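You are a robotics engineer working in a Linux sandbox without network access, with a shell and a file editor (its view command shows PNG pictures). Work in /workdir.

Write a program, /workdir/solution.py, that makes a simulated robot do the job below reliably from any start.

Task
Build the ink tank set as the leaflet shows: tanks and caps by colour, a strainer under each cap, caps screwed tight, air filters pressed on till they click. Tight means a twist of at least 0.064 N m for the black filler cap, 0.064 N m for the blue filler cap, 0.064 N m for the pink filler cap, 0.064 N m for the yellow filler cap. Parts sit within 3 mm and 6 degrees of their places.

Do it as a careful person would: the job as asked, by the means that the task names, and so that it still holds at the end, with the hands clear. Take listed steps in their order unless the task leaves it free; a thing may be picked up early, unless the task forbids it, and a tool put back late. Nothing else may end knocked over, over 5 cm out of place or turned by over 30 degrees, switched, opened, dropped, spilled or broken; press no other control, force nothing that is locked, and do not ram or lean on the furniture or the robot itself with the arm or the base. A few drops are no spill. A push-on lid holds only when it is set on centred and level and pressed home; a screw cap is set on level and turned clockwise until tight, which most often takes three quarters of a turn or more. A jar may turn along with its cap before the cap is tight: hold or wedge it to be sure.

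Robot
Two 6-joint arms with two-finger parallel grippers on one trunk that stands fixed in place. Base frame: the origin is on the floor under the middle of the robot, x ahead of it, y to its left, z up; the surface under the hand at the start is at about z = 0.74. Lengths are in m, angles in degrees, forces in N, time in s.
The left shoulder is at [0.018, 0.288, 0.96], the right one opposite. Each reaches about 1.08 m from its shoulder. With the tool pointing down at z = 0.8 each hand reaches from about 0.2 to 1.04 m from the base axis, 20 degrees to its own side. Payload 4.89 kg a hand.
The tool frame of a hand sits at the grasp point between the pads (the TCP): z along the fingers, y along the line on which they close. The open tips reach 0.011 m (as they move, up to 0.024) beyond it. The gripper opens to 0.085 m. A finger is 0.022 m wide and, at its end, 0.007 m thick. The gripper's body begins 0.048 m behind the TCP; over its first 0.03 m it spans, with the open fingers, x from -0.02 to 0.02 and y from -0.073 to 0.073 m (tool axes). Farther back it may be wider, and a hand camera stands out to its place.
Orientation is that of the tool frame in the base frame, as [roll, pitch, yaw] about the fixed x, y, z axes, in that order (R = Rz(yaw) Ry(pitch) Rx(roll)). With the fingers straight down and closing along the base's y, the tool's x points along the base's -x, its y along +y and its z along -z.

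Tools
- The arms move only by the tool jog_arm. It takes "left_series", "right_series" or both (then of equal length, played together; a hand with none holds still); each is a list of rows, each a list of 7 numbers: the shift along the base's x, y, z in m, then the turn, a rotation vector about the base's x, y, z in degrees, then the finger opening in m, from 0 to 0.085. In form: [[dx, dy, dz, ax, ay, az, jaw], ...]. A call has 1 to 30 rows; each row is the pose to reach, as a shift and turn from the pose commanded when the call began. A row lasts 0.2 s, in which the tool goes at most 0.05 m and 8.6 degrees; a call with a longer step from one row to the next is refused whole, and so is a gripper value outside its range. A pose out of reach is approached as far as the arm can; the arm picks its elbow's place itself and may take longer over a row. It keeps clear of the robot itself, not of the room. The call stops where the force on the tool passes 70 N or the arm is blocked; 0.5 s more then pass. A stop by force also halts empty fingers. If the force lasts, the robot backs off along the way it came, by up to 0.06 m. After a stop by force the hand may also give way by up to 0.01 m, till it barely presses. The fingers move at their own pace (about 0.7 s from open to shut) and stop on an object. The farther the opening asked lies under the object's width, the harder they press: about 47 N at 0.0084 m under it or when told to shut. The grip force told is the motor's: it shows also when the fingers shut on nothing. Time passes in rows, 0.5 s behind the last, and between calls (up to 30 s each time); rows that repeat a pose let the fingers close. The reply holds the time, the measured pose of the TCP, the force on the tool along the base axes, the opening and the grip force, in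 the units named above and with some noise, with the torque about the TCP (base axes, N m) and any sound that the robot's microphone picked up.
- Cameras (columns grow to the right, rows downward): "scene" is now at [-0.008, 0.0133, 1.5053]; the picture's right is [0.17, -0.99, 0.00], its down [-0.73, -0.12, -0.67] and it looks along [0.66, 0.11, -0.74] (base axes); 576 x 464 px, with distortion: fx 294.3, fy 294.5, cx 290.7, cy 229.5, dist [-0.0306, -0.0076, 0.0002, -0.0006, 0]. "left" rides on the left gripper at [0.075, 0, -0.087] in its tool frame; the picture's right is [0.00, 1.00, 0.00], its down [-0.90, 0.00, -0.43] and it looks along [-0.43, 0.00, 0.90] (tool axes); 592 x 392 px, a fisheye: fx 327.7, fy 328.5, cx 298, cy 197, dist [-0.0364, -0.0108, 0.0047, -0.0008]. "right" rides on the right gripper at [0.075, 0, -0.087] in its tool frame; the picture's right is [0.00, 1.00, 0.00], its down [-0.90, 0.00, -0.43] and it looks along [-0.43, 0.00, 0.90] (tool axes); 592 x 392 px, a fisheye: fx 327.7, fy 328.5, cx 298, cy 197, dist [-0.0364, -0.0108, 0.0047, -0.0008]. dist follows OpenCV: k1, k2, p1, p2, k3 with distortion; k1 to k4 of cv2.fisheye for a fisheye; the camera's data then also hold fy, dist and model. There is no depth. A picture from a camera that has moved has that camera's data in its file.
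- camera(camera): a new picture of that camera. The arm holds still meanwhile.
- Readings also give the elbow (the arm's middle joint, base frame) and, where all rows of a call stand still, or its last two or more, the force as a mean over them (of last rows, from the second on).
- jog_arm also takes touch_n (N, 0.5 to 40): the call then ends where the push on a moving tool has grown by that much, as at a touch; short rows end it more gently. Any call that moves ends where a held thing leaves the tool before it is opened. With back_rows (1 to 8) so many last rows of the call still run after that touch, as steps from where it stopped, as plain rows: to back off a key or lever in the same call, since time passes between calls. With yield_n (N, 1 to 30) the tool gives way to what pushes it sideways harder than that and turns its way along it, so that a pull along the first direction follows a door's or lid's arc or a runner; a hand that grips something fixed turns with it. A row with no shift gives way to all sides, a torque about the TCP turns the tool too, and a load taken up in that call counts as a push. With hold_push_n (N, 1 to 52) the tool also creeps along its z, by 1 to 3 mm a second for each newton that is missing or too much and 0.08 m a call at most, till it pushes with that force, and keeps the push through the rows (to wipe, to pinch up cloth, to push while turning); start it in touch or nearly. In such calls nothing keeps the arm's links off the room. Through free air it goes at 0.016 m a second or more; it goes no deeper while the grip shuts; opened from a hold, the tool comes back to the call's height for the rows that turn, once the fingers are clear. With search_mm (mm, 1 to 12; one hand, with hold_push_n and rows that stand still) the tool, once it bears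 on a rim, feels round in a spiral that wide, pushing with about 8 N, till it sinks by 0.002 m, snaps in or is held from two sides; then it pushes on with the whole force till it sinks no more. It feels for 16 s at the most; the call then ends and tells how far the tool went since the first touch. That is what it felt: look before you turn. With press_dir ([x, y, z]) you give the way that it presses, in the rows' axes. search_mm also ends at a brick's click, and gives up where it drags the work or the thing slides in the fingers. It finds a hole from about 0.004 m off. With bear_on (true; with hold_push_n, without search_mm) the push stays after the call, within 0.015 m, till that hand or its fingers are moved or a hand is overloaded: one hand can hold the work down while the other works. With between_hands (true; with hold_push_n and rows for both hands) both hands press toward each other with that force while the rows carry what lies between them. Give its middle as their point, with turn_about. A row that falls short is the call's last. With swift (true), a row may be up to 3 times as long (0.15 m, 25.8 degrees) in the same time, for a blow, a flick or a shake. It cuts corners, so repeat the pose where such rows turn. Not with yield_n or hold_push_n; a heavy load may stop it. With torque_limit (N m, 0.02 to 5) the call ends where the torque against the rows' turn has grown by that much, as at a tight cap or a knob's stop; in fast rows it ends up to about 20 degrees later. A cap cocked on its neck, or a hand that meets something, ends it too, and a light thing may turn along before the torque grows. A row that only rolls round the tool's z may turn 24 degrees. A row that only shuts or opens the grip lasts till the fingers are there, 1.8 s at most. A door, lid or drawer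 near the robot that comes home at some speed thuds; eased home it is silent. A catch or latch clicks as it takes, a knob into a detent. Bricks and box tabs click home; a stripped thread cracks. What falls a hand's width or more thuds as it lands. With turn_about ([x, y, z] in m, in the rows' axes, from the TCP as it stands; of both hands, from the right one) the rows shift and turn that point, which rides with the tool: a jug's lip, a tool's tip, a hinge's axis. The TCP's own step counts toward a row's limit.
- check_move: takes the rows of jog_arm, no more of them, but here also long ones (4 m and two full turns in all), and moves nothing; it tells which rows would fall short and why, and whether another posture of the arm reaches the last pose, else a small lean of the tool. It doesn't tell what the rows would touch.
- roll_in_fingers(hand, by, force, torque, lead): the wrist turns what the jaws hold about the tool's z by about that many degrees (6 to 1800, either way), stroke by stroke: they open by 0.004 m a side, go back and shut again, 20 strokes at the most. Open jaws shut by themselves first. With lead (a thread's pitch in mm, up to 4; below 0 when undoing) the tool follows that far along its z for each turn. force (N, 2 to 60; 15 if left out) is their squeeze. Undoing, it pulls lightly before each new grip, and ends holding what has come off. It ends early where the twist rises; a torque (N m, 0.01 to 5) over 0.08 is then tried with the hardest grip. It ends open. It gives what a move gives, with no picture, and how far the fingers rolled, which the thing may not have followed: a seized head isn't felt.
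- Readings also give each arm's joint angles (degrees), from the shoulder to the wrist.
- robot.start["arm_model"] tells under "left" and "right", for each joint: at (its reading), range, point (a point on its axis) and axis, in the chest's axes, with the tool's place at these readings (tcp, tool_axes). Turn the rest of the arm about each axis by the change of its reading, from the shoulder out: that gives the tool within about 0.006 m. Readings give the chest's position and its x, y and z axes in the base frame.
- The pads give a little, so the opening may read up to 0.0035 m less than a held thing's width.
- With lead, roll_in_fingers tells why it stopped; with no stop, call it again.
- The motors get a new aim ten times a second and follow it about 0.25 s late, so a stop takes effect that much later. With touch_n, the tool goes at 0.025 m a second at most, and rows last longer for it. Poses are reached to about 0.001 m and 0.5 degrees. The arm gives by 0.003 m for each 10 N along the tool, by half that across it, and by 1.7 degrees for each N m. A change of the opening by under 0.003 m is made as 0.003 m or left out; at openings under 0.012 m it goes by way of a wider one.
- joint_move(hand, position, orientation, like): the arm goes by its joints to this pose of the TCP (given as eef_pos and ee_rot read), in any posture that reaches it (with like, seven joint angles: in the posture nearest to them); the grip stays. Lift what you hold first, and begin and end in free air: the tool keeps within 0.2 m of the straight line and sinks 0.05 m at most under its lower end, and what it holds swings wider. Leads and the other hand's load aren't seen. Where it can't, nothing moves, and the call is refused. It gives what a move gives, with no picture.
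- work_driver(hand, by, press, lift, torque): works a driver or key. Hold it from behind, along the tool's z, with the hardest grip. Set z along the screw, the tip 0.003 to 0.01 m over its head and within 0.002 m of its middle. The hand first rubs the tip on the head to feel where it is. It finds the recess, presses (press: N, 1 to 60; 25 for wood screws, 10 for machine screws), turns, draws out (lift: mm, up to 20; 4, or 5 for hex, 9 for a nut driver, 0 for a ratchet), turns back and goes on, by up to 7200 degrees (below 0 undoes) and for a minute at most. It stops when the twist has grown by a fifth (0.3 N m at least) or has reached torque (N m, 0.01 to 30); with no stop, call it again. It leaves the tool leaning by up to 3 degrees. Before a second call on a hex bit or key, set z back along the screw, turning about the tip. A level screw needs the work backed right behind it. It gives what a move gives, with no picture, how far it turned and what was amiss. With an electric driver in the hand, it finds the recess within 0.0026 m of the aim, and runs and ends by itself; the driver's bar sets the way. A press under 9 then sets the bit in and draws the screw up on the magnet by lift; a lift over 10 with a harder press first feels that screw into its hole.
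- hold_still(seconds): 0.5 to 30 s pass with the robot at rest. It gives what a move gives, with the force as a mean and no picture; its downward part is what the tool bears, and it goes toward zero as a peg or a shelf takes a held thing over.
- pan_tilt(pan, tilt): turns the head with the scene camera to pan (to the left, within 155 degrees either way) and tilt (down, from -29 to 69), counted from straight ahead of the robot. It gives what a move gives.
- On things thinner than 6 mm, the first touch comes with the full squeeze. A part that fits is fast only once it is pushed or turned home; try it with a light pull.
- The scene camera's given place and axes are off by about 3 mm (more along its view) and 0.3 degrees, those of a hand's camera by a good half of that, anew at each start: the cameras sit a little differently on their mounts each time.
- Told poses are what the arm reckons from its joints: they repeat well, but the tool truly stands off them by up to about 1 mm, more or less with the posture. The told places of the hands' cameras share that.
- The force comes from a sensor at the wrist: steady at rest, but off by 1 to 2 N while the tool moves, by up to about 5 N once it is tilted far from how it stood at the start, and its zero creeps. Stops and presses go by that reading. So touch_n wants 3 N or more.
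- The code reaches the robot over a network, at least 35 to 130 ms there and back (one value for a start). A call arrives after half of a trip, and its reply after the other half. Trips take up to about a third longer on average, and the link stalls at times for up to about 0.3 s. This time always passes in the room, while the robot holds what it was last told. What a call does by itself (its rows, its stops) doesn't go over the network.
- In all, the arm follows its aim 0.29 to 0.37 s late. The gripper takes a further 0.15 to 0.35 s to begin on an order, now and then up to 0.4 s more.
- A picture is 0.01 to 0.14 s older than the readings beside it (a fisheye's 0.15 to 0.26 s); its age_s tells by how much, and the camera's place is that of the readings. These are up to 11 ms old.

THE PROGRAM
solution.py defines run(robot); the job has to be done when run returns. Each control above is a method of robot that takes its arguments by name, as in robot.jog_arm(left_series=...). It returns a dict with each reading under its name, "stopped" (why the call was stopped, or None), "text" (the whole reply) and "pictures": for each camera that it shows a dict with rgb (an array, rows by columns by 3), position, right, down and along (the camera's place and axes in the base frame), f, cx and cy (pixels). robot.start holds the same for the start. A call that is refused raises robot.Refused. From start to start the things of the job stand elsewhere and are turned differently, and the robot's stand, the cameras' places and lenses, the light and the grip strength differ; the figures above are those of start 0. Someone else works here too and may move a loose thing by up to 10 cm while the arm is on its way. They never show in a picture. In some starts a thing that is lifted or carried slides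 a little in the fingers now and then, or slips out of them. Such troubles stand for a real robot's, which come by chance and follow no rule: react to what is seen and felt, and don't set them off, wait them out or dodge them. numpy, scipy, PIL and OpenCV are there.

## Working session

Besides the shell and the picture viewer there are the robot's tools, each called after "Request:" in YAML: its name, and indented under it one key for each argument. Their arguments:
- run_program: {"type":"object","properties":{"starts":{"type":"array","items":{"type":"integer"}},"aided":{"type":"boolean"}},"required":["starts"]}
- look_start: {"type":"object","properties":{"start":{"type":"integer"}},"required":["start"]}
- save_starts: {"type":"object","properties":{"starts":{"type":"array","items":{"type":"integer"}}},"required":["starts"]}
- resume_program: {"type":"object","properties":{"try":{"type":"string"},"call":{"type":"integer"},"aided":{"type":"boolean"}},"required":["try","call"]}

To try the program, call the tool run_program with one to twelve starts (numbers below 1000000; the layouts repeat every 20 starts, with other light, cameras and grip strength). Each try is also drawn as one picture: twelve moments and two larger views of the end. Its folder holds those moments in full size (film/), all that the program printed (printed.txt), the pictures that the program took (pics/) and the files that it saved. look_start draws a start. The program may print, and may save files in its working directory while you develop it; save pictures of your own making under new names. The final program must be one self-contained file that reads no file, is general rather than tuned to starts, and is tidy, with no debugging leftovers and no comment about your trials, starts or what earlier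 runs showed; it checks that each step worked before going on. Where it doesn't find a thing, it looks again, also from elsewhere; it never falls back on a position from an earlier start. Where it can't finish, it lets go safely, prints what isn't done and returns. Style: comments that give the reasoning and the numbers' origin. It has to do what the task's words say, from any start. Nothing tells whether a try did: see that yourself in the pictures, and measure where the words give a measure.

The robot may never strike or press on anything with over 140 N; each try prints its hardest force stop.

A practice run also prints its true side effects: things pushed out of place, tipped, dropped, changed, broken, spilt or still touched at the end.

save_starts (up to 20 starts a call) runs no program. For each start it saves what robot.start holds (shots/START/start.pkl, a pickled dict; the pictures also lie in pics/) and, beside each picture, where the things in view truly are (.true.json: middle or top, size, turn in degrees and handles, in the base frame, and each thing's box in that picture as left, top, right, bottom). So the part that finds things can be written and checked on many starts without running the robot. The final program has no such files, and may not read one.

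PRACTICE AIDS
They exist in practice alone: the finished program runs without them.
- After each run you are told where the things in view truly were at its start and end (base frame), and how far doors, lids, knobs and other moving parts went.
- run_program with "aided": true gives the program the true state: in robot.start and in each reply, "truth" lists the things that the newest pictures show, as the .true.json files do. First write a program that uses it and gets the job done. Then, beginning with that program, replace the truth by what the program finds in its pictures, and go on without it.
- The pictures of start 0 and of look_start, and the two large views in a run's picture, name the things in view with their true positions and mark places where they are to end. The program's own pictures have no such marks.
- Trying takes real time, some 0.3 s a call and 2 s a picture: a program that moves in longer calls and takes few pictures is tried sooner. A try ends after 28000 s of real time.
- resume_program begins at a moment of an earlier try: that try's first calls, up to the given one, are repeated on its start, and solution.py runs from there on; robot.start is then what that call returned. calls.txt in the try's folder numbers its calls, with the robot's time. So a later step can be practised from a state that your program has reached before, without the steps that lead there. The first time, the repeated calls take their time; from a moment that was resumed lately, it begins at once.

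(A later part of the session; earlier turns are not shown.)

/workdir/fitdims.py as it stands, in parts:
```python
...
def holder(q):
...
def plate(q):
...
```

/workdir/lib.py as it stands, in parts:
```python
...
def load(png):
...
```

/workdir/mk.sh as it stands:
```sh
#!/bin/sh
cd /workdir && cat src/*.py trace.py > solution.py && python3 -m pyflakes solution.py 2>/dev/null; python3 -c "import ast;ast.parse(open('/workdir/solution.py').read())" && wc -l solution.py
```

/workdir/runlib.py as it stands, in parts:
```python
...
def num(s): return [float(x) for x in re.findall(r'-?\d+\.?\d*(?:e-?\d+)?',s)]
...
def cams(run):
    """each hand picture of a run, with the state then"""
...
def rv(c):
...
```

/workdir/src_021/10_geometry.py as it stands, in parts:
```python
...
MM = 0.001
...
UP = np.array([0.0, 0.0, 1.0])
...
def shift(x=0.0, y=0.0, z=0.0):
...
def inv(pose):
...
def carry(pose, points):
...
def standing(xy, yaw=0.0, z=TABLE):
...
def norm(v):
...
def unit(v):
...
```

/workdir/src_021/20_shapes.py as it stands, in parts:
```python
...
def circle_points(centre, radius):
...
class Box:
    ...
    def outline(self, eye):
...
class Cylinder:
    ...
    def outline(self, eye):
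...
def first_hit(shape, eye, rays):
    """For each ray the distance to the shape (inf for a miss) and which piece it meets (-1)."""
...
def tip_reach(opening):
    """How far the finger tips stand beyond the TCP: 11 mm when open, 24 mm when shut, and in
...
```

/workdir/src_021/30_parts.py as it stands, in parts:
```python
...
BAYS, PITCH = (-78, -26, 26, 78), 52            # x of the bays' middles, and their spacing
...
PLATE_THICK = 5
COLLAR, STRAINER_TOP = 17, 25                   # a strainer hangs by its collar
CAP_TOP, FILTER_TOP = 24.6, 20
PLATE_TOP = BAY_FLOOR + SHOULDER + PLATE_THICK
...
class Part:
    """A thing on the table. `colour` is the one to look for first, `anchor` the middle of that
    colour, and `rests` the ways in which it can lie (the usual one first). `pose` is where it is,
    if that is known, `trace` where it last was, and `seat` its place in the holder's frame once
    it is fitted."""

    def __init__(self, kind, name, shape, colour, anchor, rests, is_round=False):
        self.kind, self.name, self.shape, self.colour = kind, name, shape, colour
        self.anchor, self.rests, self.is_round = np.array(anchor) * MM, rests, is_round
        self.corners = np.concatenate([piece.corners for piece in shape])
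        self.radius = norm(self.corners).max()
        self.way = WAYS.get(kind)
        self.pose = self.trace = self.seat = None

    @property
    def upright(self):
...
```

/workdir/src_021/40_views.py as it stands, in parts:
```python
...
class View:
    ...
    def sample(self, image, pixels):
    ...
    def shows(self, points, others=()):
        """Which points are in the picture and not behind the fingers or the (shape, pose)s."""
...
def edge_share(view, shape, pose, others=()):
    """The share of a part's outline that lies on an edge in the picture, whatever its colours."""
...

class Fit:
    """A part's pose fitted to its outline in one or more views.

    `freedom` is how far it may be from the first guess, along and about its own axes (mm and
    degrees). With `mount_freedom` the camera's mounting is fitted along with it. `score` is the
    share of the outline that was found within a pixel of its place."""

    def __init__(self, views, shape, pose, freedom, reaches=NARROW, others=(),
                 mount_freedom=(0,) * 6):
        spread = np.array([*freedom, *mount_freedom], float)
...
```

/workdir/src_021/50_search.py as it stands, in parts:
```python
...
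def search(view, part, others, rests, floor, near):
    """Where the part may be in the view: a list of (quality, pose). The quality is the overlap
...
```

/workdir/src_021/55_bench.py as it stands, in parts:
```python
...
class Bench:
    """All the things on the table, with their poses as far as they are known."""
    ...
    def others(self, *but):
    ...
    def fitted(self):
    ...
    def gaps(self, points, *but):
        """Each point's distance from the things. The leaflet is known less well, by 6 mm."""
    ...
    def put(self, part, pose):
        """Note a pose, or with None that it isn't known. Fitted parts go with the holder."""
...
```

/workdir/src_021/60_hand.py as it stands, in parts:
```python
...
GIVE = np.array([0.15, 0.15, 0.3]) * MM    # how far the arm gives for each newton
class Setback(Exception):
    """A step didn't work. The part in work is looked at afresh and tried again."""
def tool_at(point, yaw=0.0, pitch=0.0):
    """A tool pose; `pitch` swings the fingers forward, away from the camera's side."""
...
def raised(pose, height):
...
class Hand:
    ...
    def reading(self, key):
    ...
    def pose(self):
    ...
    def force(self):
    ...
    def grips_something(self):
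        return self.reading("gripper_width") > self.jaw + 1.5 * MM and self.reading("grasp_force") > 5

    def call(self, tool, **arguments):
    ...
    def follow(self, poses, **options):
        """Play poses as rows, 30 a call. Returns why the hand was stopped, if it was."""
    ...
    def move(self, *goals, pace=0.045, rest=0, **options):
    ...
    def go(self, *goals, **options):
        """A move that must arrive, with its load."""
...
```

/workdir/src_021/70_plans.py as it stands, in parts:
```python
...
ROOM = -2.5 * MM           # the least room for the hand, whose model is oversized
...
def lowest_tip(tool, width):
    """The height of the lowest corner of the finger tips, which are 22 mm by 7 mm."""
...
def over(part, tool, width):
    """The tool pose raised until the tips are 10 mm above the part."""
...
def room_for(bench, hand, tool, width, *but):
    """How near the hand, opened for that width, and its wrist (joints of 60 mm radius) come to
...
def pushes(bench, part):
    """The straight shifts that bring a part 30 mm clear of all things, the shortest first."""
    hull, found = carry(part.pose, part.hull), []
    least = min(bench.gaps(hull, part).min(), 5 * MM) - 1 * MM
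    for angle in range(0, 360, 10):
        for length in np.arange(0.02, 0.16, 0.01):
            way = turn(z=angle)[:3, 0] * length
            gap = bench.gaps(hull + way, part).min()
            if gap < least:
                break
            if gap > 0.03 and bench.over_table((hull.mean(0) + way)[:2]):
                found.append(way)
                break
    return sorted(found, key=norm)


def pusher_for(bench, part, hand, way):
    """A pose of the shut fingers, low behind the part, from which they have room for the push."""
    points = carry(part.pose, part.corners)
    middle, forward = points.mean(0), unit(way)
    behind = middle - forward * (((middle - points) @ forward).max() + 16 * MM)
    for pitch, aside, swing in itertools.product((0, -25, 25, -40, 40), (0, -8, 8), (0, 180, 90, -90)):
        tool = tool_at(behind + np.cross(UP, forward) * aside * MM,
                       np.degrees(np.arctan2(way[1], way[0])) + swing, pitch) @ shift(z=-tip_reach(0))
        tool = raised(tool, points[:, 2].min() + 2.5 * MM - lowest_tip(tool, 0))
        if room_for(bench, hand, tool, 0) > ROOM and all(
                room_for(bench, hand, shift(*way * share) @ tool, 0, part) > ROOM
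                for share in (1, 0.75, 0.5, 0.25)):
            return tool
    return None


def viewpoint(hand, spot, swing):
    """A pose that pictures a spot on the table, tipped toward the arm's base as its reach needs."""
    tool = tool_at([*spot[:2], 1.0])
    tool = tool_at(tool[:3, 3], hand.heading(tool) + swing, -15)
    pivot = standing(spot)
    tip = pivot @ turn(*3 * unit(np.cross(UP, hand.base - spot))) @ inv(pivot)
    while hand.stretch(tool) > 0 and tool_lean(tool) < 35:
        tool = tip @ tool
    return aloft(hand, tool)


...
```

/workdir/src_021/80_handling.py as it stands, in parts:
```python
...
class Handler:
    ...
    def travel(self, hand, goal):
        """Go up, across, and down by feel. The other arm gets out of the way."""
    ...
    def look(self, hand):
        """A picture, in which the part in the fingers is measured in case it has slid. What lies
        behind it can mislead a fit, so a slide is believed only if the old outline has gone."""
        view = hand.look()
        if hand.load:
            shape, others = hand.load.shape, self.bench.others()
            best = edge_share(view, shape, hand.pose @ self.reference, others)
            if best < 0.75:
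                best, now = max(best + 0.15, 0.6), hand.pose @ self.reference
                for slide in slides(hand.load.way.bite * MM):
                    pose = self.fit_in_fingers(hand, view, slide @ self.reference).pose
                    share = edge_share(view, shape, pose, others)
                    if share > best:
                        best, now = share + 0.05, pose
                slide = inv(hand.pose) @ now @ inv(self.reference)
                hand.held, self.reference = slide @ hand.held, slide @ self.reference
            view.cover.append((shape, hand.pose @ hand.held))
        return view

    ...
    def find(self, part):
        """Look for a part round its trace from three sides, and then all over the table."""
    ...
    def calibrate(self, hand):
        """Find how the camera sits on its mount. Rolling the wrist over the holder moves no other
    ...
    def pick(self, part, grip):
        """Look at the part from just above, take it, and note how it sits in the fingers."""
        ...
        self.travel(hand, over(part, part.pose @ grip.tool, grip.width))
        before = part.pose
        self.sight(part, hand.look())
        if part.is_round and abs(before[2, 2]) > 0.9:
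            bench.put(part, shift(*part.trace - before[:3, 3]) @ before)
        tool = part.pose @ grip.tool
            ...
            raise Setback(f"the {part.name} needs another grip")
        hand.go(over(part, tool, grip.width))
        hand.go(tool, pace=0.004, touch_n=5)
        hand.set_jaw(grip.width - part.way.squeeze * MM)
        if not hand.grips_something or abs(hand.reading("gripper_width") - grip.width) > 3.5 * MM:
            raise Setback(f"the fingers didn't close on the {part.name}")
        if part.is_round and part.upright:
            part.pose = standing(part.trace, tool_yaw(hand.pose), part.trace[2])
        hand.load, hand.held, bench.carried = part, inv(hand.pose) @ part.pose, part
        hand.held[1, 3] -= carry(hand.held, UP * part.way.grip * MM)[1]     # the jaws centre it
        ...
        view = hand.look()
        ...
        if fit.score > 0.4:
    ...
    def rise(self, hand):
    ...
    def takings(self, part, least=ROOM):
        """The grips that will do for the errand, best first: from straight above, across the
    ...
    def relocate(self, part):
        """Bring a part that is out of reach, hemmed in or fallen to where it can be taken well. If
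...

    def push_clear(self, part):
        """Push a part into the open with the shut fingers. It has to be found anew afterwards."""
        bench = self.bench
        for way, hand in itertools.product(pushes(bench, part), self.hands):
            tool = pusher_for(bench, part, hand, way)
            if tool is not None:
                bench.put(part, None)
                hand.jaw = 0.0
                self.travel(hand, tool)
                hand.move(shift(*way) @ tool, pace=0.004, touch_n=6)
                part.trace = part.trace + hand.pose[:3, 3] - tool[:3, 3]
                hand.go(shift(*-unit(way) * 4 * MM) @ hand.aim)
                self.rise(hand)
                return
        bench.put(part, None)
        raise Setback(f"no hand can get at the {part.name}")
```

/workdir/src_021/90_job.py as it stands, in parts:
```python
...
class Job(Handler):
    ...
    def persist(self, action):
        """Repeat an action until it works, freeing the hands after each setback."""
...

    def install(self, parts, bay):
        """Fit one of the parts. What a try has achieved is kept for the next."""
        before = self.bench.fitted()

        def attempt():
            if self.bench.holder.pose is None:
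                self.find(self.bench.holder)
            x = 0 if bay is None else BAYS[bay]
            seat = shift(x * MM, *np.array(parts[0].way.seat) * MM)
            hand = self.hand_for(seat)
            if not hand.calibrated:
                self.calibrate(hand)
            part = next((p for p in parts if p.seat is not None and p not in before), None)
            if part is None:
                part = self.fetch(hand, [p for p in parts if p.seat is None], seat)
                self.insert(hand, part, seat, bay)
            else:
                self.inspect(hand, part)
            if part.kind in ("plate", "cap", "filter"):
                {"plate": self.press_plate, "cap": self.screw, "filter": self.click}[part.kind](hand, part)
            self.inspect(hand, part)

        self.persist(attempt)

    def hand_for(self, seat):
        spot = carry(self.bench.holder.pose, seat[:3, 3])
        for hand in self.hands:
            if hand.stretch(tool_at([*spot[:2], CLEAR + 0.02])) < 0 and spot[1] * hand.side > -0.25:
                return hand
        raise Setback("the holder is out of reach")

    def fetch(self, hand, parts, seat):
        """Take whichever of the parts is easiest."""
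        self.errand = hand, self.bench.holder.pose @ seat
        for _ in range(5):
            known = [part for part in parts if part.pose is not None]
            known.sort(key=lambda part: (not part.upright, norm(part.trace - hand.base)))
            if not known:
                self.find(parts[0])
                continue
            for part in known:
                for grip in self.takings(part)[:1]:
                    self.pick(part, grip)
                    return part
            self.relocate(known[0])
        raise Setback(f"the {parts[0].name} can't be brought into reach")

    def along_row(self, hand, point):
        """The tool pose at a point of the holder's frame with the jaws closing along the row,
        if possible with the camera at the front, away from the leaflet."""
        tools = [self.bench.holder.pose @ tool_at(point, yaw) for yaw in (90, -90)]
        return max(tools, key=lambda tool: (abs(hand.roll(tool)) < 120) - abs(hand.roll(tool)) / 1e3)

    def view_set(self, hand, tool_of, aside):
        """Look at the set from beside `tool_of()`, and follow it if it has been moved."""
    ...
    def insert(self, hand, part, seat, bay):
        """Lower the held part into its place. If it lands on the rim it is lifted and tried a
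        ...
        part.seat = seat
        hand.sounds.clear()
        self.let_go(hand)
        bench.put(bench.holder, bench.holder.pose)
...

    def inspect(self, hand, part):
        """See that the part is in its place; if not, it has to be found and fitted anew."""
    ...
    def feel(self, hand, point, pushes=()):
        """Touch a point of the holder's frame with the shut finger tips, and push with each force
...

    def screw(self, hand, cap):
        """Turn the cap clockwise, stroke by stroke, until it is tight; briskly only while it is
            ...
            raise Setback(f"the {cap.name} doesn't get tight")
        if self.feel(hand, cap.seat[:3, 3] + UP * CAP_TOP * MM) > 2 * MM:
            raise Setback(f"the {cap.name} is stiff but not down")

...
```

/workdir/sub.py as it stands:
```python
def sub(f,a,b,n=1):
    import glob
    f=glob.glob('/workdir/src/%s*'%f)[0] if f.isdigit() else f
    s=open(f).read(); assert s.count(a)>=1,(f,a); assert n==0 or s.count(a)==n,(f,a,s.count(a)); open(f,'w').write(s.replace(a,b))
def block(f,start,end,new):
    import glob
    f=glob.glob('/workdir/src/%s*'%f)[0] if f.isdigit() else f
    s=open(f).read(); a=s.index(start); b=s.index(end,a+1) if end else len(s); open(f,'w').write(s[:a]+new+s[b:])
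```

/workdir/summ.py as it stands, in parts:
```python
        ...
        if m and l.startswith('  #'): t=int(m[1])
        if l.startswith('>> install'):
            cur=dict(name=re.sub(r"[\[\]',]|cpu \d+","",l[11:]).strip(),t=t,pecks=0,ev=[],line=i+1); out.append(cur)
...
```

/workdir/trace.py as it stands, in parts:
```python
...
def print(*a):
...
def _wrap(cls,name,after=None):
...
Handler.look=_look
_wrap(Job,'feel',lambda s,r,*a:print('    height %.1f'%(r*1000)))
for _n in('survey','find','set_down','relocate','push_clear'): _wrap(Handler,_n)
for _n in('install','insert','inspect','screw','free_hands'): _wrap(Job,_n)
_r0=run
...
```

```bash
cd /workdir && python3 - <<'EOF'
import re,glob,collections
A=collections.Counter(); ex={}
for f in glob.glob('runs/01[589]_*/printed.txt')+glob.glob('runs/021_*/printed.txt'):
    for l in open(f):
        m=re.search(r' w([\d.-]+)/([\d.]+) g(\d+)',l)
        if m:
            w,j,g=float(m[1]),float(m[2]),int(m[3])
            if j==0: continue
            k=(round((w-j)*2)/2,g>5); A[k]+=1; ex.setdefault(k,[]).append(f[5:16]+l[:170])
for k in sorted(A): print(k,A[k])
for k in sorted(A):
    if k[0]>=2 and not k[1] or (k[1] and k[0]<3.5): print(k,*ex[k][:4],sep='\n   ')
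EOF
```

```text
(-1.5, False) 5
(-1.0, False) 12
(-0.5, False) 1590
(0.0, False) 4126
(0.5, False) 1763
(1.0, False) 285
(2.0, False) 10
(4.0, True) 457
(4.5, True) 835
(5.5, True) 117
(6.0, False) 1
(6.0, True) 2420
(6.5, True) 1982
(7.0, True) 430
(7.5, True) 629
(2.0, False)
   015_start44  #128 r556 t287 l travel<pick<fetch n25  -> (711.6 427.7 885.3) y-101.2 l0.1 F[-0.4 -0.1 -0.1] Tz0.000 w68.9/67.0 g0 

   015_start44  #130 r558 t288 l travel<pick<fetch n2  -> (713.3 429.1 885.4) y-101.2 l0.2 F[-0.5  0.6  0.1] Tz0.010 w68.9/67.0 g0 

   015_start44  #131 r560 t293 l travel<pick<fetch n21 {'touch_n': 6} -> (713.6 429.0 787.6) y-101.2 l0.2 F[0.  0.3 0.4] Tz0.030 w68.9/67.0 g0 

   015_start44  #133 r562 t294 l pick<fetch n1  -> (713.8 428.1 787.9) y-101.2 l0.2 F[0.1 0.2 0. ] Tz0.020 w68.9/67.0 g0 

(6.0, False)
   021_start77  #248 r985 t516 l pick<fetch n2  -> (430.8 -229.6 794.5) y-44.9 l0.1 F[-0.1  0.  -0.8] Tz0.000 w28.3/22.3 g0 
```

```bash
cd /workdir && export OMP_NUM_THREADS=1 OPENBLAS_NUM_THREADS=1; cat > t_inpl.py <<'EOF'
from t_why import *
import collections
R=collections.defaultdict(list)
for run in sys.argv[1:]:
    b=Bench(); C=cams(run)
    order=[(t,k) for k,t in enumerate(b.tanks)]+[(b.plate,None)]+[(p,k) for g in (b.strainers,b.caps,b.filters) for k,p in enumerate(g)]
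    L=open(run+'/printed.txt').read().split('\n')
    inst=[i for i,l in enumerate(L) if l.startswith('>> install')]
    def seat(p,bay): return shift((0 if bay is None else BAYS[bay])*MM,*np.array(p.way.seat)*MM)
    def test(v,p,bay):
        f=Fit([v],p.shape[:1] if p.kind=='strainer' else p.shape,b.holder.pose@seat(p,bay),(2,2,2,1,1,0 if p.is_round else 1),others=b.others(p))
        return f.score if norm(f.step[:3])<4+p.way.rest else 0,f.count
    for n,(p,bay) in enumerate(order[:len(inst)]):
        end=inst[n+1] if n+1<len(inst) else len(L)
        cs=[c for c in C if inst[n]<c['line']<=end and any('fit inspect' in f for f in c['fits'])]
        if not cs: break
        c=cs[-1]; v=rv(c); x=num([f for f in c['fits'] if 'confirm' in f][-1].split(']')[1])
        p.seat=seat(p,bay); b.put(b.holder,standing(np.array(x[:2])*MM,x[3]))
        R[p.kind,'there'].append(test(v,p,bay))
        if n+1<len(order):
            q,qb=order[n+1]
            if qb==0: qb=3; q=order[n+4][0]
            R[q.kind,'absent'].append(test(v,q,qb))
for k in sorted(R): s=np.sort([x[0] for x in R[k]]); print(k,len(s),s[:6],np.median(s),s[-6:],'count min',min(x[1] for x in R[k]))
EOF
python3 t_inpl.py runs/021_start7* & python3 t_inpl.py runs/019_start5[5-9] runs/019_start6[0128]; wait
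```

```text
('cap', 'absent') 36 [0.12 0.13 0.15 0.16 0.19 0.19] 0.2441860465116279 [0.27 0.27 0.28 0.28 0.3  0.3 ] count min 86
('cap', 'there') 36 [0.76 0.79 0.79 0.81 0.84 0.88] 1.0 [1. 1. 1. 1. 1. 1.] count min 86
('filter', 'absent') 36 [0. 0. 0. 0. 0. 0.] 0.0 [0.   0.14 0.14 0.15 0.15 0.21] count min 0
('filter', 'there') 36 [0.86 0.86 0.89 0.9  0.91 0.91] 0.9738550922761449 [1. 1. 1. 1. 1. 1.] count min 69
('plate', 'absent') 9 [0.16 0.24 0.26 0.28 0.28 0.3 ] 0.2844574780058651 [0.28 0.28 0.3  0.32 0.39 0.4 ] count min 225
('plate', 'there') 9 [0.41 0.43 0.58 0.59 0.61 0.63] 0.6065989847715736 [0.59 0.61 0.63 0.64 0.68 0.69] count min 338
('strainer', 'absent') 36 [0.   0.   0.   0.07 0.11 0.13] 0.18032786885245902 [0.57 0.63 0.64 0.64 0.65 0.75] count min 52
('strainer', 'there') 36 [0.46 0.49 0.51 0.51 0.52 0.52] 0.9821878940731399 [1. 1. 1. 1. 1. 1.] count min 38
('tank', 'absent') 27 [0. 0. 0. 0. 0. 0.] 0.027149321266968326 [0.07 0.08 0.08 0.15 0.15 0.19] count min 0
('tank', 'there') 36 [0.96 0.97 0.97 0.97 0.97 0.98] 0.9889705882352942 [1. 1. 1. 1. 1. 1.] count min 206
('cap', 'absent') 36 [0.2  0.21 0.21 0.21 0.21 0.21] 0.2441860465116279 [0.28 0.28 0.28 0.29 0.3  0.3 ] count min 86
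('cap', 'there') 36 [0.77 0.84 0.85 0.87 0.88 0.9 ] 1.0 [1. 1. 1. 1. 1. 1.] count min 86
('filter', 'absent') 36 [0. 0. 0. 0. 0. 0.] 0.0 [0.15 0.16 0.19 0.19 0.21 0.21] count min 0
('filter', 'there') 36 [0.88 0.91 0.92 0.93 0.95 0.95] 0.9799707334918603 [0.99 0.99 0.99 0.99 0.99 0.99] count min 71
('plate', 'absent') 9 [0.16 0.21 0.21 0.21 0.21 0.22] 0.2125340599455041 [0.21 0.21 0.22 0.25 0.25 0.36] count min 268
('plate', 'there') 9 [0.42 0.42 0.45 0.53 0.54 0.56] 0.5368956743002544 [0.53 0.54 0.56 0.6  0.6  0.62] count min 393
('strainer', 'absent') 36 [0. 0. 0. 0. 0. 0.] 0.18032786885245902 [0.58 0.64 0.67 0.68 0.68 0.76] count min 0
('strainer', 'there') 36 [0.48 0.5  0.54 0.54 0.54 0.56] 1.0 [1. 1. 1. 1. 1. 1.] count min 39
('tank', 'absent') 27 [0. 0. 0. 0. 0. 0.] 0.03333333333333333 [0.06 0.07 0.07 0.08 0.14 0.17] count min 0
('tank', 'there') 36 [0.95 0.96 0.96 0.96 0.97 0.97] 0.9908674849178282 [1. 1. 1. 1. 1. 1.] count min 206
```

```bash
cd /workdir && export OMP_NUM_THREADS=1 OPENBLAS_NUM_THREADS=1; python3 - <<'EOF'
from sub import *
sub('40','''class Fit:
''','''def colour_share(view, part, pose, others):
    """How much of the part that should show its telling colour in the picture does so."""
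    pixels = view.pixels(carry(pose, part.corners))
    pixels = np.stack(np.meshgrid(*np.linspace(pixels.min(0), pixels.max(0), 40).T), -1).reshape(-1, 2)
    rays = view.rays(pixels)
    distance, met = first_hit(part.shape, carry(inv(pose), view.eye), rays @ pose[:3, :3])
    own = np.array([piece.colour == part.colour for piece in part.shape] + [False])[met]
    own[own] = view.shows(view.eye + rays[own] * distance[own, None], others)
    return view.sample(view.colours[part.colour], pixels)[own].sum() / max(own.sum(), 1)


class Fit:
''')
sub('t_inpl.py',"return f.score if norm(f.step[:3])<4+p.way.rest else 0,f.count","return f.score,colour_share(v,p,f.pose,b.others(p)),edge_share(v,p.shape[:1] if p.kind=='strainer' else p.shape,f.pose,b.others(p)),norm(f.step[:3])")
block('t_inpl.py','for k in sorted(R)',None,'''for k in sorted(R): a=np.array(R[k]); print('%-22s'%str(k),len(a),*[np.percentile(a[:,j],[0,10,50,90,100]) for j in range(4)])
''')
EOF
python3 t_inpl.py runs/021_start7* runs/021_start8* runs/018_start4[679] > /tmp/a.txt & python3 t_inpl.py runs/019_start5[5-9] runs/019_start6[01248] runs/018_start5*; wait; cat /tmp/a.txt
```

```text
('cap', 'absent')      56 [0.1  0.19 0.24 0.27 0.3 ] [0.07 0.13 0.18 0.22 0.24] [0.19 0.22 0.28 0.33 0.4 ] [0.36 1.39 2.44 3.18 3.54]
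('cap', 'there')       56 [0.76 0.84 1.   1.   1.  ] [0.98 0.98 0.99 1.   1.  ] [0.77 0.89 0.99 1.   1.  ] [0.5  0.97 1.53 1.96 2.39]
('filter', 'absent')   56 [0.   0.   0.   0.14 0.21] [0. 0. 0. 0. 0.] [0.   0.09 0.17 0.28 0.4 ] [0.   0.   0.   1.89 2.79]
('filter', 'there')    56 [0.86 0.9  0.99 1.   1.  ] [0.83 0.86 0.97 0.98 0.99] [0.88 0.95 0.99 1.   1.  ] [0.65 0.85 1.31 1.8  2.27]
('plate', 'absent')    14 [0.16 0.19 0.27 0.37 0.4 ] [0.07 0.08 0.12 0.17 0.18] [0.31 0.36 0.42 0.5  0.5 ] [0.94 1.39 2.9  4.25 4.58]
('plate', 'there')     14 [0.41 0.44 0.58 0.67 0.69] [0.68 0.77 0.89 0.93 0.95] [0.77 0.78 0.84 0.89 0.92] [0.94 1.12 1.37 1.99 2.17]
('strainer', 'absent') 56 [0.   0.13 0.22 0.63 0.75] [0. 0. 0. 0. 0.] [0.2  0.25 0.33 0.72 0.91] [0.32 1.3  2.27 3.45 4.78]
('strainer', 'there')  56 [0.46 0.52 0.98 1.   1.  ] [0.91 0.95 0.98 1.   1.  ] [0.92 0.95 1.   1.   1.  ] [0.55 0.73 1.2  1.79 2.32]
('tank', 'absent')     42 [0.   0.   0.03 0.15 0.19] [0.   0.   0.01 0.07 0.1 ] [0.05 0.09 0.13 0.29 0.36] [0.   0.   1.53 3.93 4.55]
('tank', 'there')      56 [0.96 0.97 0.99 1.   1.  ] [0.8  0.84 0.93 0.97 0.98] [0.93 0.96 0.98 1.   1.  ] [0.35 0.63 1.12 1.51 1.83]
('cap', 'absent')      56 [0.09 0.21 0.24 0.28 0.3 ] [0.09 0.13 0.18 0.21 0.23] [0.16 0.22 0.29 0.35 0.4 ] [0.68 1.35 2.19 2.77 3.2 ]
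('cap', 'there')       56 [0.77 0.86 1.   1.   1.  ] [0.98 0.98 0.99 1.   1.  ] [0.83 0.91 0.99 1.   1.  ] [0.54 0.79 1.34 2.02 2.7 ]
('filter', 'absent')   56 [0.   0.   0.   0.15 0.21] [0. 0. 0. 0. 0.] [0.   0.08 0.16 0.26 0.33] [0.   0.   0.   2.19 4.01]
('filter', 'there')    56 [0.88 0.94 0.99 0.99 1.  ] [0.83 0.87 0.97 0.98 0.99] [0.91 0.96 0.99 0.99 1.  ] [0.27 0.73 1.38 1.98 2.2 ]
('plate', 'absent')    14 [0.16 0.21 0.23 0.3  0.36] [0.1  0.1  0.13 0.16 0.26] [0.38 0.41 0.46 0.49 0.55] [1.14 1.33 2.22 3.74 4.04]
('plate', 'there')     14 [0.42 0.43 0.57 0.61 0.62] [0.69 0.77 0.91 0.94 0.94] [0.78 0.81 0.85 0.88 0.89] [0.98 1.13 1.39 1.81 2.01]
('strainer', 'absent') 56 [0.   0.05 0.2  0.63 0.76] [0. 0. 0. 0. 0.] [0.16 0.24 0.34 0.71 0.88] [0.   1.24 2.35 3.57 4.43]
('strainer', 'there')  56 [0.48 0.55 1.   1.   1.  ] [0.94 0.95 0.99 1.   1.  ] [0.87 0.96 1.   1.   1.  ] [0.3  0.62 1.14 1.92 2.63]
('tank', 'absent')     42 [0.   0.   0.06 0.17 0.19] [0.   0.   0.04 0.09 0.11] [0.05 0.1  0.14 0.29 0.33] [0.   0.43 2.34 3.92 5.01]
('tank', 'there')      56 [0.95 0.97 0.99 1.   1.  ] [0.76 0.81 0.91 0.97 0.98] [0.94 0.96 0.98 0.99 1.  ] [0.32 0.82 1.21 1.63 2.12]
```

```bash
cd /workdir && python3 - <<'EOF'
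from sub import *
# --- grip sensing by width alone
sub('60','''        return self.reading("gripper_width") > self.jaw + 1.5 * MM and self.reading("grasp_force") > 5
''','''        """Empty jaws come within 2 mm of the opening asked for; every squeeze is 4 mm or more."""
        return self.reading("gripper_width") > self.jaw + 3 * MM
''')
# --- slides
sub('80','''            shape, others = hand.load.shape, self.bench.others()
            best = edge_share(view, shape, hand.pose @ self.reference, others)
            if best < 0.75:
                best, now = max(best + 0.15, 0.6), hand.pose @ self.reference
''','''            shape, others, now = hand.load.shape, self.bench.others(), hand.pose @ self.reference
            best = max(edge_share(view, shape, now, others),
                       Fit([view], shape, now, (0.1,) * 6, (2,), others).score)
            if best < 0.63:
                best = max(best + 0.15, 0.6)
''')
# --- misses
sub('30','''    if that is known, `trace` where it last was, and `seat` its place in the holder's frame once
    it is fitted."""''','''    if that is known, `trace` where it last was, and `seat` its place in the holder's frame once
    it is fitted. `misses` counts the failed grips at it."""''')
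sub('30','''        self.pose = self.trace = self.seat = None
''','''        self.pose = self.trace = self.seat = None
        self.misses = 0
''')
sub('80','''        hand.go(over(part, tool, grip.width))
        hand.go(tool, pace=0.004, touch_n=5)
''','''        hand.go(over(part, tool, grip.width))
        part.misses += 1
        hand.go(tool, pace=0.004, touch_n=5)
''')
sub('80','''            raise Setback(f"the fingers didn't close on the {part.name}")
''','''            raise Setback(f"the fingers didn't close on the {part.name}")
        part.misses = 0
        hand.sounds.clear()
''')
sub('90','''        hand.sounds.clear()
''','')
block('80','    def push_clear',None,'''    def push_clear(self, part):
        """Push a part into the open with the shut fingers. It has to be found anew afterwards."""
        bench, part.misses = self.bench, 0
        by_feel = {"hold_push_n": 5} if part is bench.plate else {"touch_n": 6}
        for way, hand in itertools.product(pushes(bench, part), self.hands):
            tool = pusher_for(bench, part, hand, way)
            if tool is not None:
                bench.put(part, None)
                hand.jaw = 0.0
                self.travel(hand, tool)
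                hand.move(shift(*way) @ tool, pace=0.004, **by_feel)
                part.trace = part.trace + hand.pose[:3, 3] - tool[:3, 3]
                hand.go(shift(*unit(UP - unit(way)) * 6 * MM) @ hand.aim)
                self.rise(hand)
                return
        bench.put(part, None)
        raise Setback(f"no hand can get at the {part.name}")
''')
sub('70','''    least = min(bench.gaps(hull, part).min(), 5 * MM) - 1 * MM
''','''    least = np.clip(bench.gaps(hull, part).min(), -2 * MM, 5 * MM) - 1 * MM
''')
block('70','def pusher_for','def viewpoint','''def pusher_for(bench, part, hand, way):
    """A pose of the shut fingers, low behind the part, from which they have room for the push.
    The plate is too thin for that, and is dragged by its top."""
    points = carry(part.pose, part.corners)
    middle, forward = points.mean(0), unit(way)
    start = middle - forward * (((middle - points) @ forward).max() + 16 * MM)
    level = points[:, 2].min() + 2.5 * MM
    if part is bench.plate:
        start, level = middle, middle[2] + PLATE_THICK * MM
    for pitch, aside, swing in itertools.product((0, -25, 25, -40, 40), (0, -8, 8), (0, 180, 90, -90)):
        tool = tool_at(start + np.cross(UP, forward) * aside * MM,
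                       np.degrees(np.arctan2(way[1], way[0])) + swing, pitch) @ shift(z=-tip_reach(0))
        tool = raised(tool, level - lowest_tip(tool, 0))
        if room_for(bench, hand, tool, 0) > ROOM and all(
                room_for(bench, hand, shift(*way * share) @ tool, 0, part) > ROOM
                for share in (1, 0.75, 0.5, 0.25)):
            return tool
    return None


''')
# --- the job
block('90','    def install','    def hand_for','''    def install(self, parts, bay):
        """Fit one of the parts. What a try has achieved is kept for the next."""
        bench = self.bench
        parts = [part for part in parts if part.seat is None]
        seat = shift((0 if bay is None else BAYS[bay]) * MM, *np.array(parts[0].way.seat) * MM)
        finish = {"plate": self.settle, "cap": self.screw, "filter": self.click}.get(parts[0].kind)

        def attempt():
            if bench.holder.pose is None:
                self.find(bench.holder)
            spot = carry(bench.holder.pose, seat[:3, 3])
            hand = self.hand_for(spot)
            if not hand.calibrated:
                self.calibrate(hand)
            # A part that was lost over its place may have dropped into it.
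            placed = [part for part in parts if part.seat is not None] + [
                part for part in parts if part.pose is None and part.trace is not None
                and norm((part.trace - spot)[:2]) < 0.03]
            if placed and self.inspect(hand, placed[0], seat):
                part = placed[0]
            else:
                part = self.fetch(hand, parts, seat)
                self.insert(hand, part, seat, bay)
            if finish:
                finish(hand, part)
            if not self.inspect(hand, part, seat):
                raise Setback(f"the {part.name} isn't seen in its place")

        self.persist(attempt)

''')
sub('90','''    def hand_for(self, seat):
        spot = carry(self.bench.holder.pose, seat[:3, 3])
''','''    def hand_for(self, spot):
''')
block('90','    def fetch','    def along_row','''    def fetch(self, hand, parts, seat):
        """Take whichever of the parts is easiest. Where two grips in a row have failed, something
        is in the fingers' way, and the part is pushed elsewhere."""
        self.errand = hand, self.bench.holder.pose @ seat
        for _ in range(6):
            known = [part for part in parts if part.pose is not None]
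            known.sort(key=lambda part: (part.misses, not part.upright, norm(part.trace - hand.base)))
            if not known:
                self.find(parts[0])
            elif known[0].misses > 1:
                self.push_clear(known[0])
            else:
                for part in known:
                    for grip in self.takings(part)[:1]:
                        self.pick(part, grip)
                        return part
                self.relocate(known[0])
        raise Setback(f"the {parts[0].name} can't be brought into reach")

''')
block('90','    def inspect','    def screw','''    def inspect(self, hand, part, seat):
        """Whether the part is seen in its place, with most of its colour and of its outline.
        If not, it has to be found and fitted anew."""
        bench = self.bench
        seat = seat if part.seat is None else part.seat
        view = self.view_set(hand, lambda: self.along_row(hand, seat[:3, 3]), (-20, 0))
        shape, others = part.shape[:1] if part.kind == "strainer" else part.shape, bench.others(part)
        fit = Fit([view], shape, bench.holder.pose @ seat, (2, 2, 2, 1, 1, 0 if part.is_round else 1),
                  others=others)
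        seen = norm(fit.step[:3]) < 4 + part.way.rest and 0.5 < min(
            colour_share(view, part, fit.pose, others), edge_share(view, shape, fit.pose, others))
        part.seat = seat if seen else None
        bench.put(part, bench.holder.pose @ seat if seen else None)
        return seen

    def touch(self, hand, point):
        """Touch the set with the shut finger tips. Returns the height that the TCP has when they
        are at this point of the holder's frame."""
        tool = raised(self.along_row(hand, point), tip_reach(0))
        hand.jaw = 0.0
        self.travel(hand, raised(tool, 10 * MM))
        if not hand.move(raised(tool, -7 * MM), pace=0.0012, touch_n=4):
            raise Setback("there was nothing to touch")
        return tool[2, 3]

    def settle(self, hand, plate):
        """The tanks have play in their bays, so either end of the plate may hang on the 6 mm boss
        of an air pin. Rubbing it round in a small circle drops it home."""
        for x in (-PITCH, PITCH):
            level = self.touch(hand, np.array([x, 4, PLATE_TOP]) * MM)
            for radius in (2.5 * MM, 3.5 * MM):
                if hand.pose[2, 3] > level + 2 * MM:
                    circle = circle_points(np.zeros(3), radius)[0][::2]
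                    hand.follow([shift(*step) @ hand.aim for step in circle] + [hand.aim], hold_push_n=6)
            down = hand.pose[2, 3] < level + 2 * MM
            self.rise(hand)
            if not down:
                raise Setback(f"the {plate.name} doesn't go down")

    def click(self, hand, part):
        """Push the filter on, no harder than it takes; such fits need up to 45 N."""
        def clicked():
            return any("snap" in sound for sound in hand.sounds)

        self.touch(hand, part.seat[:3, 3] + UP * FILTER_TOP * MM)
        for push in (18, 28, 38, 50):
            if not clicked():
                # The loaded arm creeps sideways, which would jam the filter on its pin: give way.
                relief = shift(*1.5 * hand.force[:2] * GIVE[:2])
                hand.follow([relief @ hand.aim] * 5, hold_push_n=push)
        self.rise(hand)
        if not clicked():
            raise Setback("the air filter didn't click")

''')
sub('90','''        if self.feel(hand, cap.seat[:3, 3] + UP * CAP_TOP * MM) > 2 * MM:
            raise''','''        level = self.touch(hand, cap.seat[:3, 3] + UP * CAP_TOP * MM)
        down = hand.pose[2, 3] < level + 2 * MM
        self.rise(hand)
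        if not down:
            raise''')
sub('trace.py',"_wrap(Job,'feel',lambda s,r,*a:print('    height %.1f'%(r*1000)))","_wrap(Job,'touch',lambda s,r,h,*a:print('    height %.1f'%((h.pose[2,3]-r)*1000)))\n_wrap(Job,'inspect',lambda s,r,h,*a:print('    seen',r))")
sub('trace.py',"('install','insert','inspect','screw','free_hands')","('install','insert','screw','free_hands')")
EOF
./mk.sh; grep -n "def confirm" -A32 src/55_bench.py | head -5
```

```text
2016 solution.py
63:    def confirm(self, part, view):
64-        """Whether the view shows the part within a few mm of its pose, which is then corrected."""
65-        shape, own = part.shape, [part]
66-        if part is self.holder:
67-            shape, own = self.whole_set().shape, [part, *self.fitted()]
```

```bash
cd /workdir; ls; wc -l src/*.py; cat src/10_geometry.py src/20_shapes.py
```

```text
colstat.py
dev.py
exp1.py
exp2.py
exp3.py
exp4.py
exp5.py
exp6.py
exp7.py
exphead.py
fitdims.py
lib.py
logs.sh
mk.sh
mont.py
mv.py
pics
runlib.py
runs
shots
solution.py
src
src_012
src_014
src_015
src_018
src_019
src_021
start0
sub.py
summ.py
t48.py
t54.py
t63.py
t_all.py
t_bt.py
t_cal.py
t_cal2.py
t_dims.py
t_dims2.py
t_hand.py
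t_inpl.py
t_leaf.py
t_leaf2.py
t_loc.py
t_mask.py
t_plan.py
t_plan2.py
t_route.py
t_search.py
t_slide.py
t_slide2.py
t_survey.py
t_why.py
trace.py
v
x1.py
x2.py
x3.py
   74 src/10_geometry.py
  195 src/20_shapes.py
  153 src/30_parts.py
  250 src/40_views.py
  125 src/50_search.py
  149 src/55_bench.py
  181 src/60_hand.py
  222 src/70_plans.py
  306 src/80_handling.py
  298 src/90_job.py
 1953 total
import functools
import itertools
from collections import namedtuple

import cv2
import numpy as np
from scipy import ndimage, sparse
from scipy.sparse.csgraph import dijkstra
from scipy.spatial import Delaunay
from scipy.spatial.transform import Rotation

MM = 0.001
TABLE = 0.74          # height of the table top, from the task's description
UP = np.array([0.0, 0.0, 1.0])


# ---------------------------------------------------------------- poses (4 x 4 matrices)

def shift(x=0.0, y=0.0, z=0.0):
    pose = np.eye(4)
    pose[:3, 3] = x, y, z
    return pose


def turn(x=0.0, y=0.0, z=0.0):
    """The turn by a rotation vector in degrees."""
    pose = np.eye(4)
    pose[:3, :3] = cv2.Rodrigues(np.radians([float(x), float(y), float(z)]))[0]
    return pose


def inv(pose):
    out = np.eye(4)
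    out[:3, :3] = pose[:3, :3].T
    out[:3, 3] = -pose[:3, :3].T @ pose[:3, 3]
    return out


def carry(pose, points):
    return np.asarray(points, float) @ pose[:3, :3].T + pose[:3, 3]


def nudged(pose, step):
    """The pose after a shift (mm) and a turn (degrees) along its own axes."""
    return pose @ shift(*(np.asarray(step[:3]) * MM)) @ turn(*step[3:6])


def standing(xy, yaw=0.0, z=TABLE):
    return shift(xy[0], xy[1], z) @ turn(z=yaw)


def yaw_of(pose):
    return np.degrees(np.arctan2(pose[1, 0], pose[0, 0]))


def lean_of(pose):
    return np.degrees(np.arccos(np.clip(pose[2, 2], -1, 1)))


def turn_between(a, b):
    """The rotation vector (degrees, base axes) that takes pose a to pose b."""
    return Rotation.from_matrix(b[:3, :3] @ a[:3, :3].T).as_rotvec(degrees=True)


def wrap(angle):
    return (angle + 180.0) % 360.0 - 180.0


def norm(v):
    return np.linalg.norm(v, axis=-1)


def unit(v):
    return v / np.maximum(norm(v), 1e-12)[..., None]


# ---------------------------------------------------------------- shapes
# A part is a list of boxes, cylinders and flat marks, given in mm in the part's own frame.
# Each can tell where a ray enters it and which outline it shows to an eye. An outline is a
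# set of points, each with its tangent and a direction that points out of the shape.

def line_points(a, b, outward):
    count = int(np.clip(norm(b - a) / (1.6 * MM), 3, 60))
    along = (np.arange(count)[:, None] + 0.5) / count
    return a + (b - a) * along, np.tile(unit(b - a), (count, 1)), np.tile(outward, (count, 1))


def circle_points(centre, radius):
    angle = np.linspace(0, 2 * np.pi, int(np.clip(radius / MM * 5, 20, 56)), endpoint=False)
    radial = np.stack([np.cos(angle), np.sin(angle), 0 * angle], 1)
    return centre + radius * radial, np.cross(UP, radial), radial


def joined(pieces):
    return [np.concatenate([p[k] for p in pieces] + [np.zeros((0, 3))]) for k in range(3)]


def slab_span(origin, rays, low, high):
    rays = np.where(np.abs(rays) < 1e-12, 1e-12, rays)
    a, b = (low - origin) / rays, (high - origin) / rays
    return np.minimum(a, b), np.maximum(a, b)


def outside(excess):
    """The distance to a solid (below 0 inside it), from how far a point passes each of its bounds."""
    return norm(np.maximum(excess, 0)) + np.minimum(excess.max(-1), 0)


class Box:
    flat = False

    def __init__(self, x, y, z, colour):
        self.ends = np.sort(np.array([x, y, z], float), 1).T * MM
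        self.colour = self.edge = colour
        self.corners = np.array(list(itertools.product(*self.ends.T)))

    def gap(self, points):
        return outside(np.abs(points - self.ends.mean(0)) - (self.ends[1] - self.ends[0]) / 2)

    def entry(self, eye, rays):
        near, far = slab_span(eye, rays, *self.ends)
        near, far = near.max(-1), far.min(-1)
        return np.where((near < far) & (near > 0), near, np.inf)

    def outline(self, eye):
        seen = [eye < self.ends[0], eye > self.ends[1]]
        pieces = []
        for (i, j), p, q in itertools.product(((0, 1), (0, 2), (1, 2)), (0, 1), (0, 1)):
            if seen[p][i] != seen[q][j]:        # between a face that is seen and one that isn't
                ends, outward = self.ends.copy(), np.zeros(3)
                ends[:, i], ends[:, j] = self.ends[p, i], self.ends[q, j]
                outward[i], outward[j] = 2 * p - 1, 2 * q - 1
                pieces.append(line_points(*ends, outward))
        return joined(pieces)


class Cylinder:
    flat = False

    def __init__(self, radius, z, colour, at=(0, 0)):
        self.radius, self.z, self.at = radius * MM, np.array(z) * MM, np.array([*at, 0]) * MM
        self.colour = self.edge = colour
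        self.corners = np.concatenate([circle_points(self.at + z * UP, self.radius)[0][::3]
                                       for z in self.z])

    def gap(self, points):
        return outside(np.stack([norm((points - self.at)[:, :2]) - self.radius,
                                 np.abs(points[:, 2] - self.z.mean()) - np.ptp(self.z) / 2], 1))

    def entry(self, eye, rays):
        start = (eye - self.at)[:2]
        a = np.maximum((rays[..., :2] ** 2).sum(-1), 1e-12)
        b = rays[..., :2] @ start
        square = b * b - a * (start @ start - self.radius ** 2)
        root = np.sqrt(np.maximum(square, 0))
        near, far = slab_span(eye[2], rays[..., 2], *self.z)
        near, far = np.maximum(near, (-b - root) / a), np.minimum(far, (-b + root) / a)
        return np.where((square > 0) & (near < far) & (near > 0), near, np.inf)

    def outline(self, eye):
        pieces = []
        for z, side in zip(self.z, (-1, 1)):
            points, tangents, radial = circle_points(self.at + z * UP, self.radius)
            wall_seen = ((eye - points) * radial).sum(1) > 0
            keep = wall_seen != ((eye[2] - z) * side > 0)
            pieces.append((points[keep], tangents[keep], radial[keep] + side * UP))
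        away = (eye - self.at)[:2]
        if norm(away) > self.radius * 1.05:
            for side in (-1, 1):
                angle = np.arctan2(away[1], away[0]) + side * np.arccos(self.radius / norm(away))
                radial = np.array([np.cos(angle), np.sin(angle), 0])
                foot = self.at + self.radius * radial
                pieces.append(line_points(foot + self.z[0] * UP, foot + self.z[1] * UP, radial))
        return joined(pieces)


class Mark:
    """A flat disc (size: its radius) or rectangle on a face: a label, a dot or a hole's mouth.
    `edge` names the colour by which its outline is found, which lies round it for a hole."""

    flat, corners = True, np.zeros((0, 3))

    def __init__(self, size, at, colour, edge=None, hole=False, facing=(0, 0, 0)):
        self.frame = shift(*np.array(at) * MM) @ turn(*facing)
        self.size, self.colour, self.edge = np.array(size) * MM, colour, edge
        if np.isscalar(size):
            points, tangents, outward = circle_points(np.zeros(3), self.size)
        else:
            x, y = np.diag([*self.size / 2, 0])[:2]
            points, tangents, outward = joined([line_points(u - v, u + v, unit(u))
                                                for u, v in ((x, y), (-x, y), (y, x), (-y, x))])
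        axes = self.frame[:3, :3].T
        self.rim = carry(self.frame, points), tangents @ axes, outward @ axes * (-1 if hole else 1)

    def entry(self, eye, rays):
        eye, rays = carry(inv(self.frame), eye), rays @ self.frame[:3, :3]
        distance = -eye[2] / np.minimum(rays[..., 2], -1e-9)
        spot = eye[:2] + rays[..., :2] * distance[..., None]
        inside = (np.abs(spot) < self.size / 2).all(-1) if self.size.ndim else norm(spot) < self.size
        return np.where(inside & (distance > 0), distance - 0.01 * MM, np.inf)

    def outline(self, eye):
        return self.rim if carry(inv(self.frame), eye)[2] > 0 else joined([])

    def gap(self, points):
        return np.full(len(points), np.inf)


class Shifted:
    """A piece of a fitted part, as a piece of the whole set."""

    def __init__(self, piece, offset):
        self.piece, self.offset = piece, offset
        self.colour, self.edge, self.flat = piece.colour, piece.edge, piece.flat
        self.corners = piece.corners + offset

    def gap(self, points):
        return self.piece.gap(points - self.offset)

    def entry(self, eye, rays):
        return self.piece.entry(eye - self.offset, rays)

    def outline(self, eye):
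        points, tangents, outward = self.piece.outline(eye - self.offset)
        return points + self.offset, tangents, outward


def first_hit(shape, eye, rays):
    """For each ray the distance to the shape (inf for a miss) and which piece it meets (-1)."""
    distances = np.stack([s.entry(eye, rays) for s in shape])
    nearest = distances.min(0)
    return nearest, np.where(np.isfinite(nearest), distances.argmin(0), -1)


def tip_reach(opening):
    """How far the finger tips stand beyond the TCP: 11 mm when open, 24 mm when shut, and in
    between on the arc of the fingers' 57 mm links."""
    return min(24.0, np.sqrt(57.0 ** 2 - (opening / MM / 2 - 5.0) ** 2) - 32.0) * MM


def gripper_shape(opening):
    """Body, pads and links in the tool frame, 1.5 mm or more oversized in width."""
    half, tip = opening / MM / 2, tip_reach(opening) / MM
    inner = max(half - 12, min(half, 15))
    shape = [Box((-21.5, 21.5), (-75, 75), (-80, -48), "hand")]
    for side in (-1, 1):
        shape += [Box((-12.5, 12.5), (side * (half - 0.5), side * (half + 12)),
                      (tip - 40, tip + 1.5), "hand"),
                  Box((-16, 16), (side * (half + 3), side * (half + 26)), (-48, tip - 32), "hand"),
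                  Box((-19, 19), (side * inner, side * min(half + 42, 75)), (-48, tip - 42), "hand")]
    return shape


def surface_points(boxes, spacing):
    clouds = []
    for box in boxes:
        axes = [np.linspace(low, high, int((high - low) / spacing) + 2) for low, high in box.ends.T]
        grid = np.stack(np.meshgrid(*axes), -1).reshape(-1, 3)
        clouds.append(grid[box.gap(grid) > -0.01 * MM])
    return np.concatenate(clouds)


@functools.lru_cache
def hand_points(opening):
    """Points all over the gripper, its camera and its flange, to test for room."""
    behind = [Box((20, 100), (-25, 25), (-125, -72), "hand"),
              Box((-40, 40), (-40, 40), (-190, -80), "hand")]
    return np.concatenate([surface_points(gripper_shape(opening), 7 * MM),
                           surface_points(behind, 14 * MM)])
```

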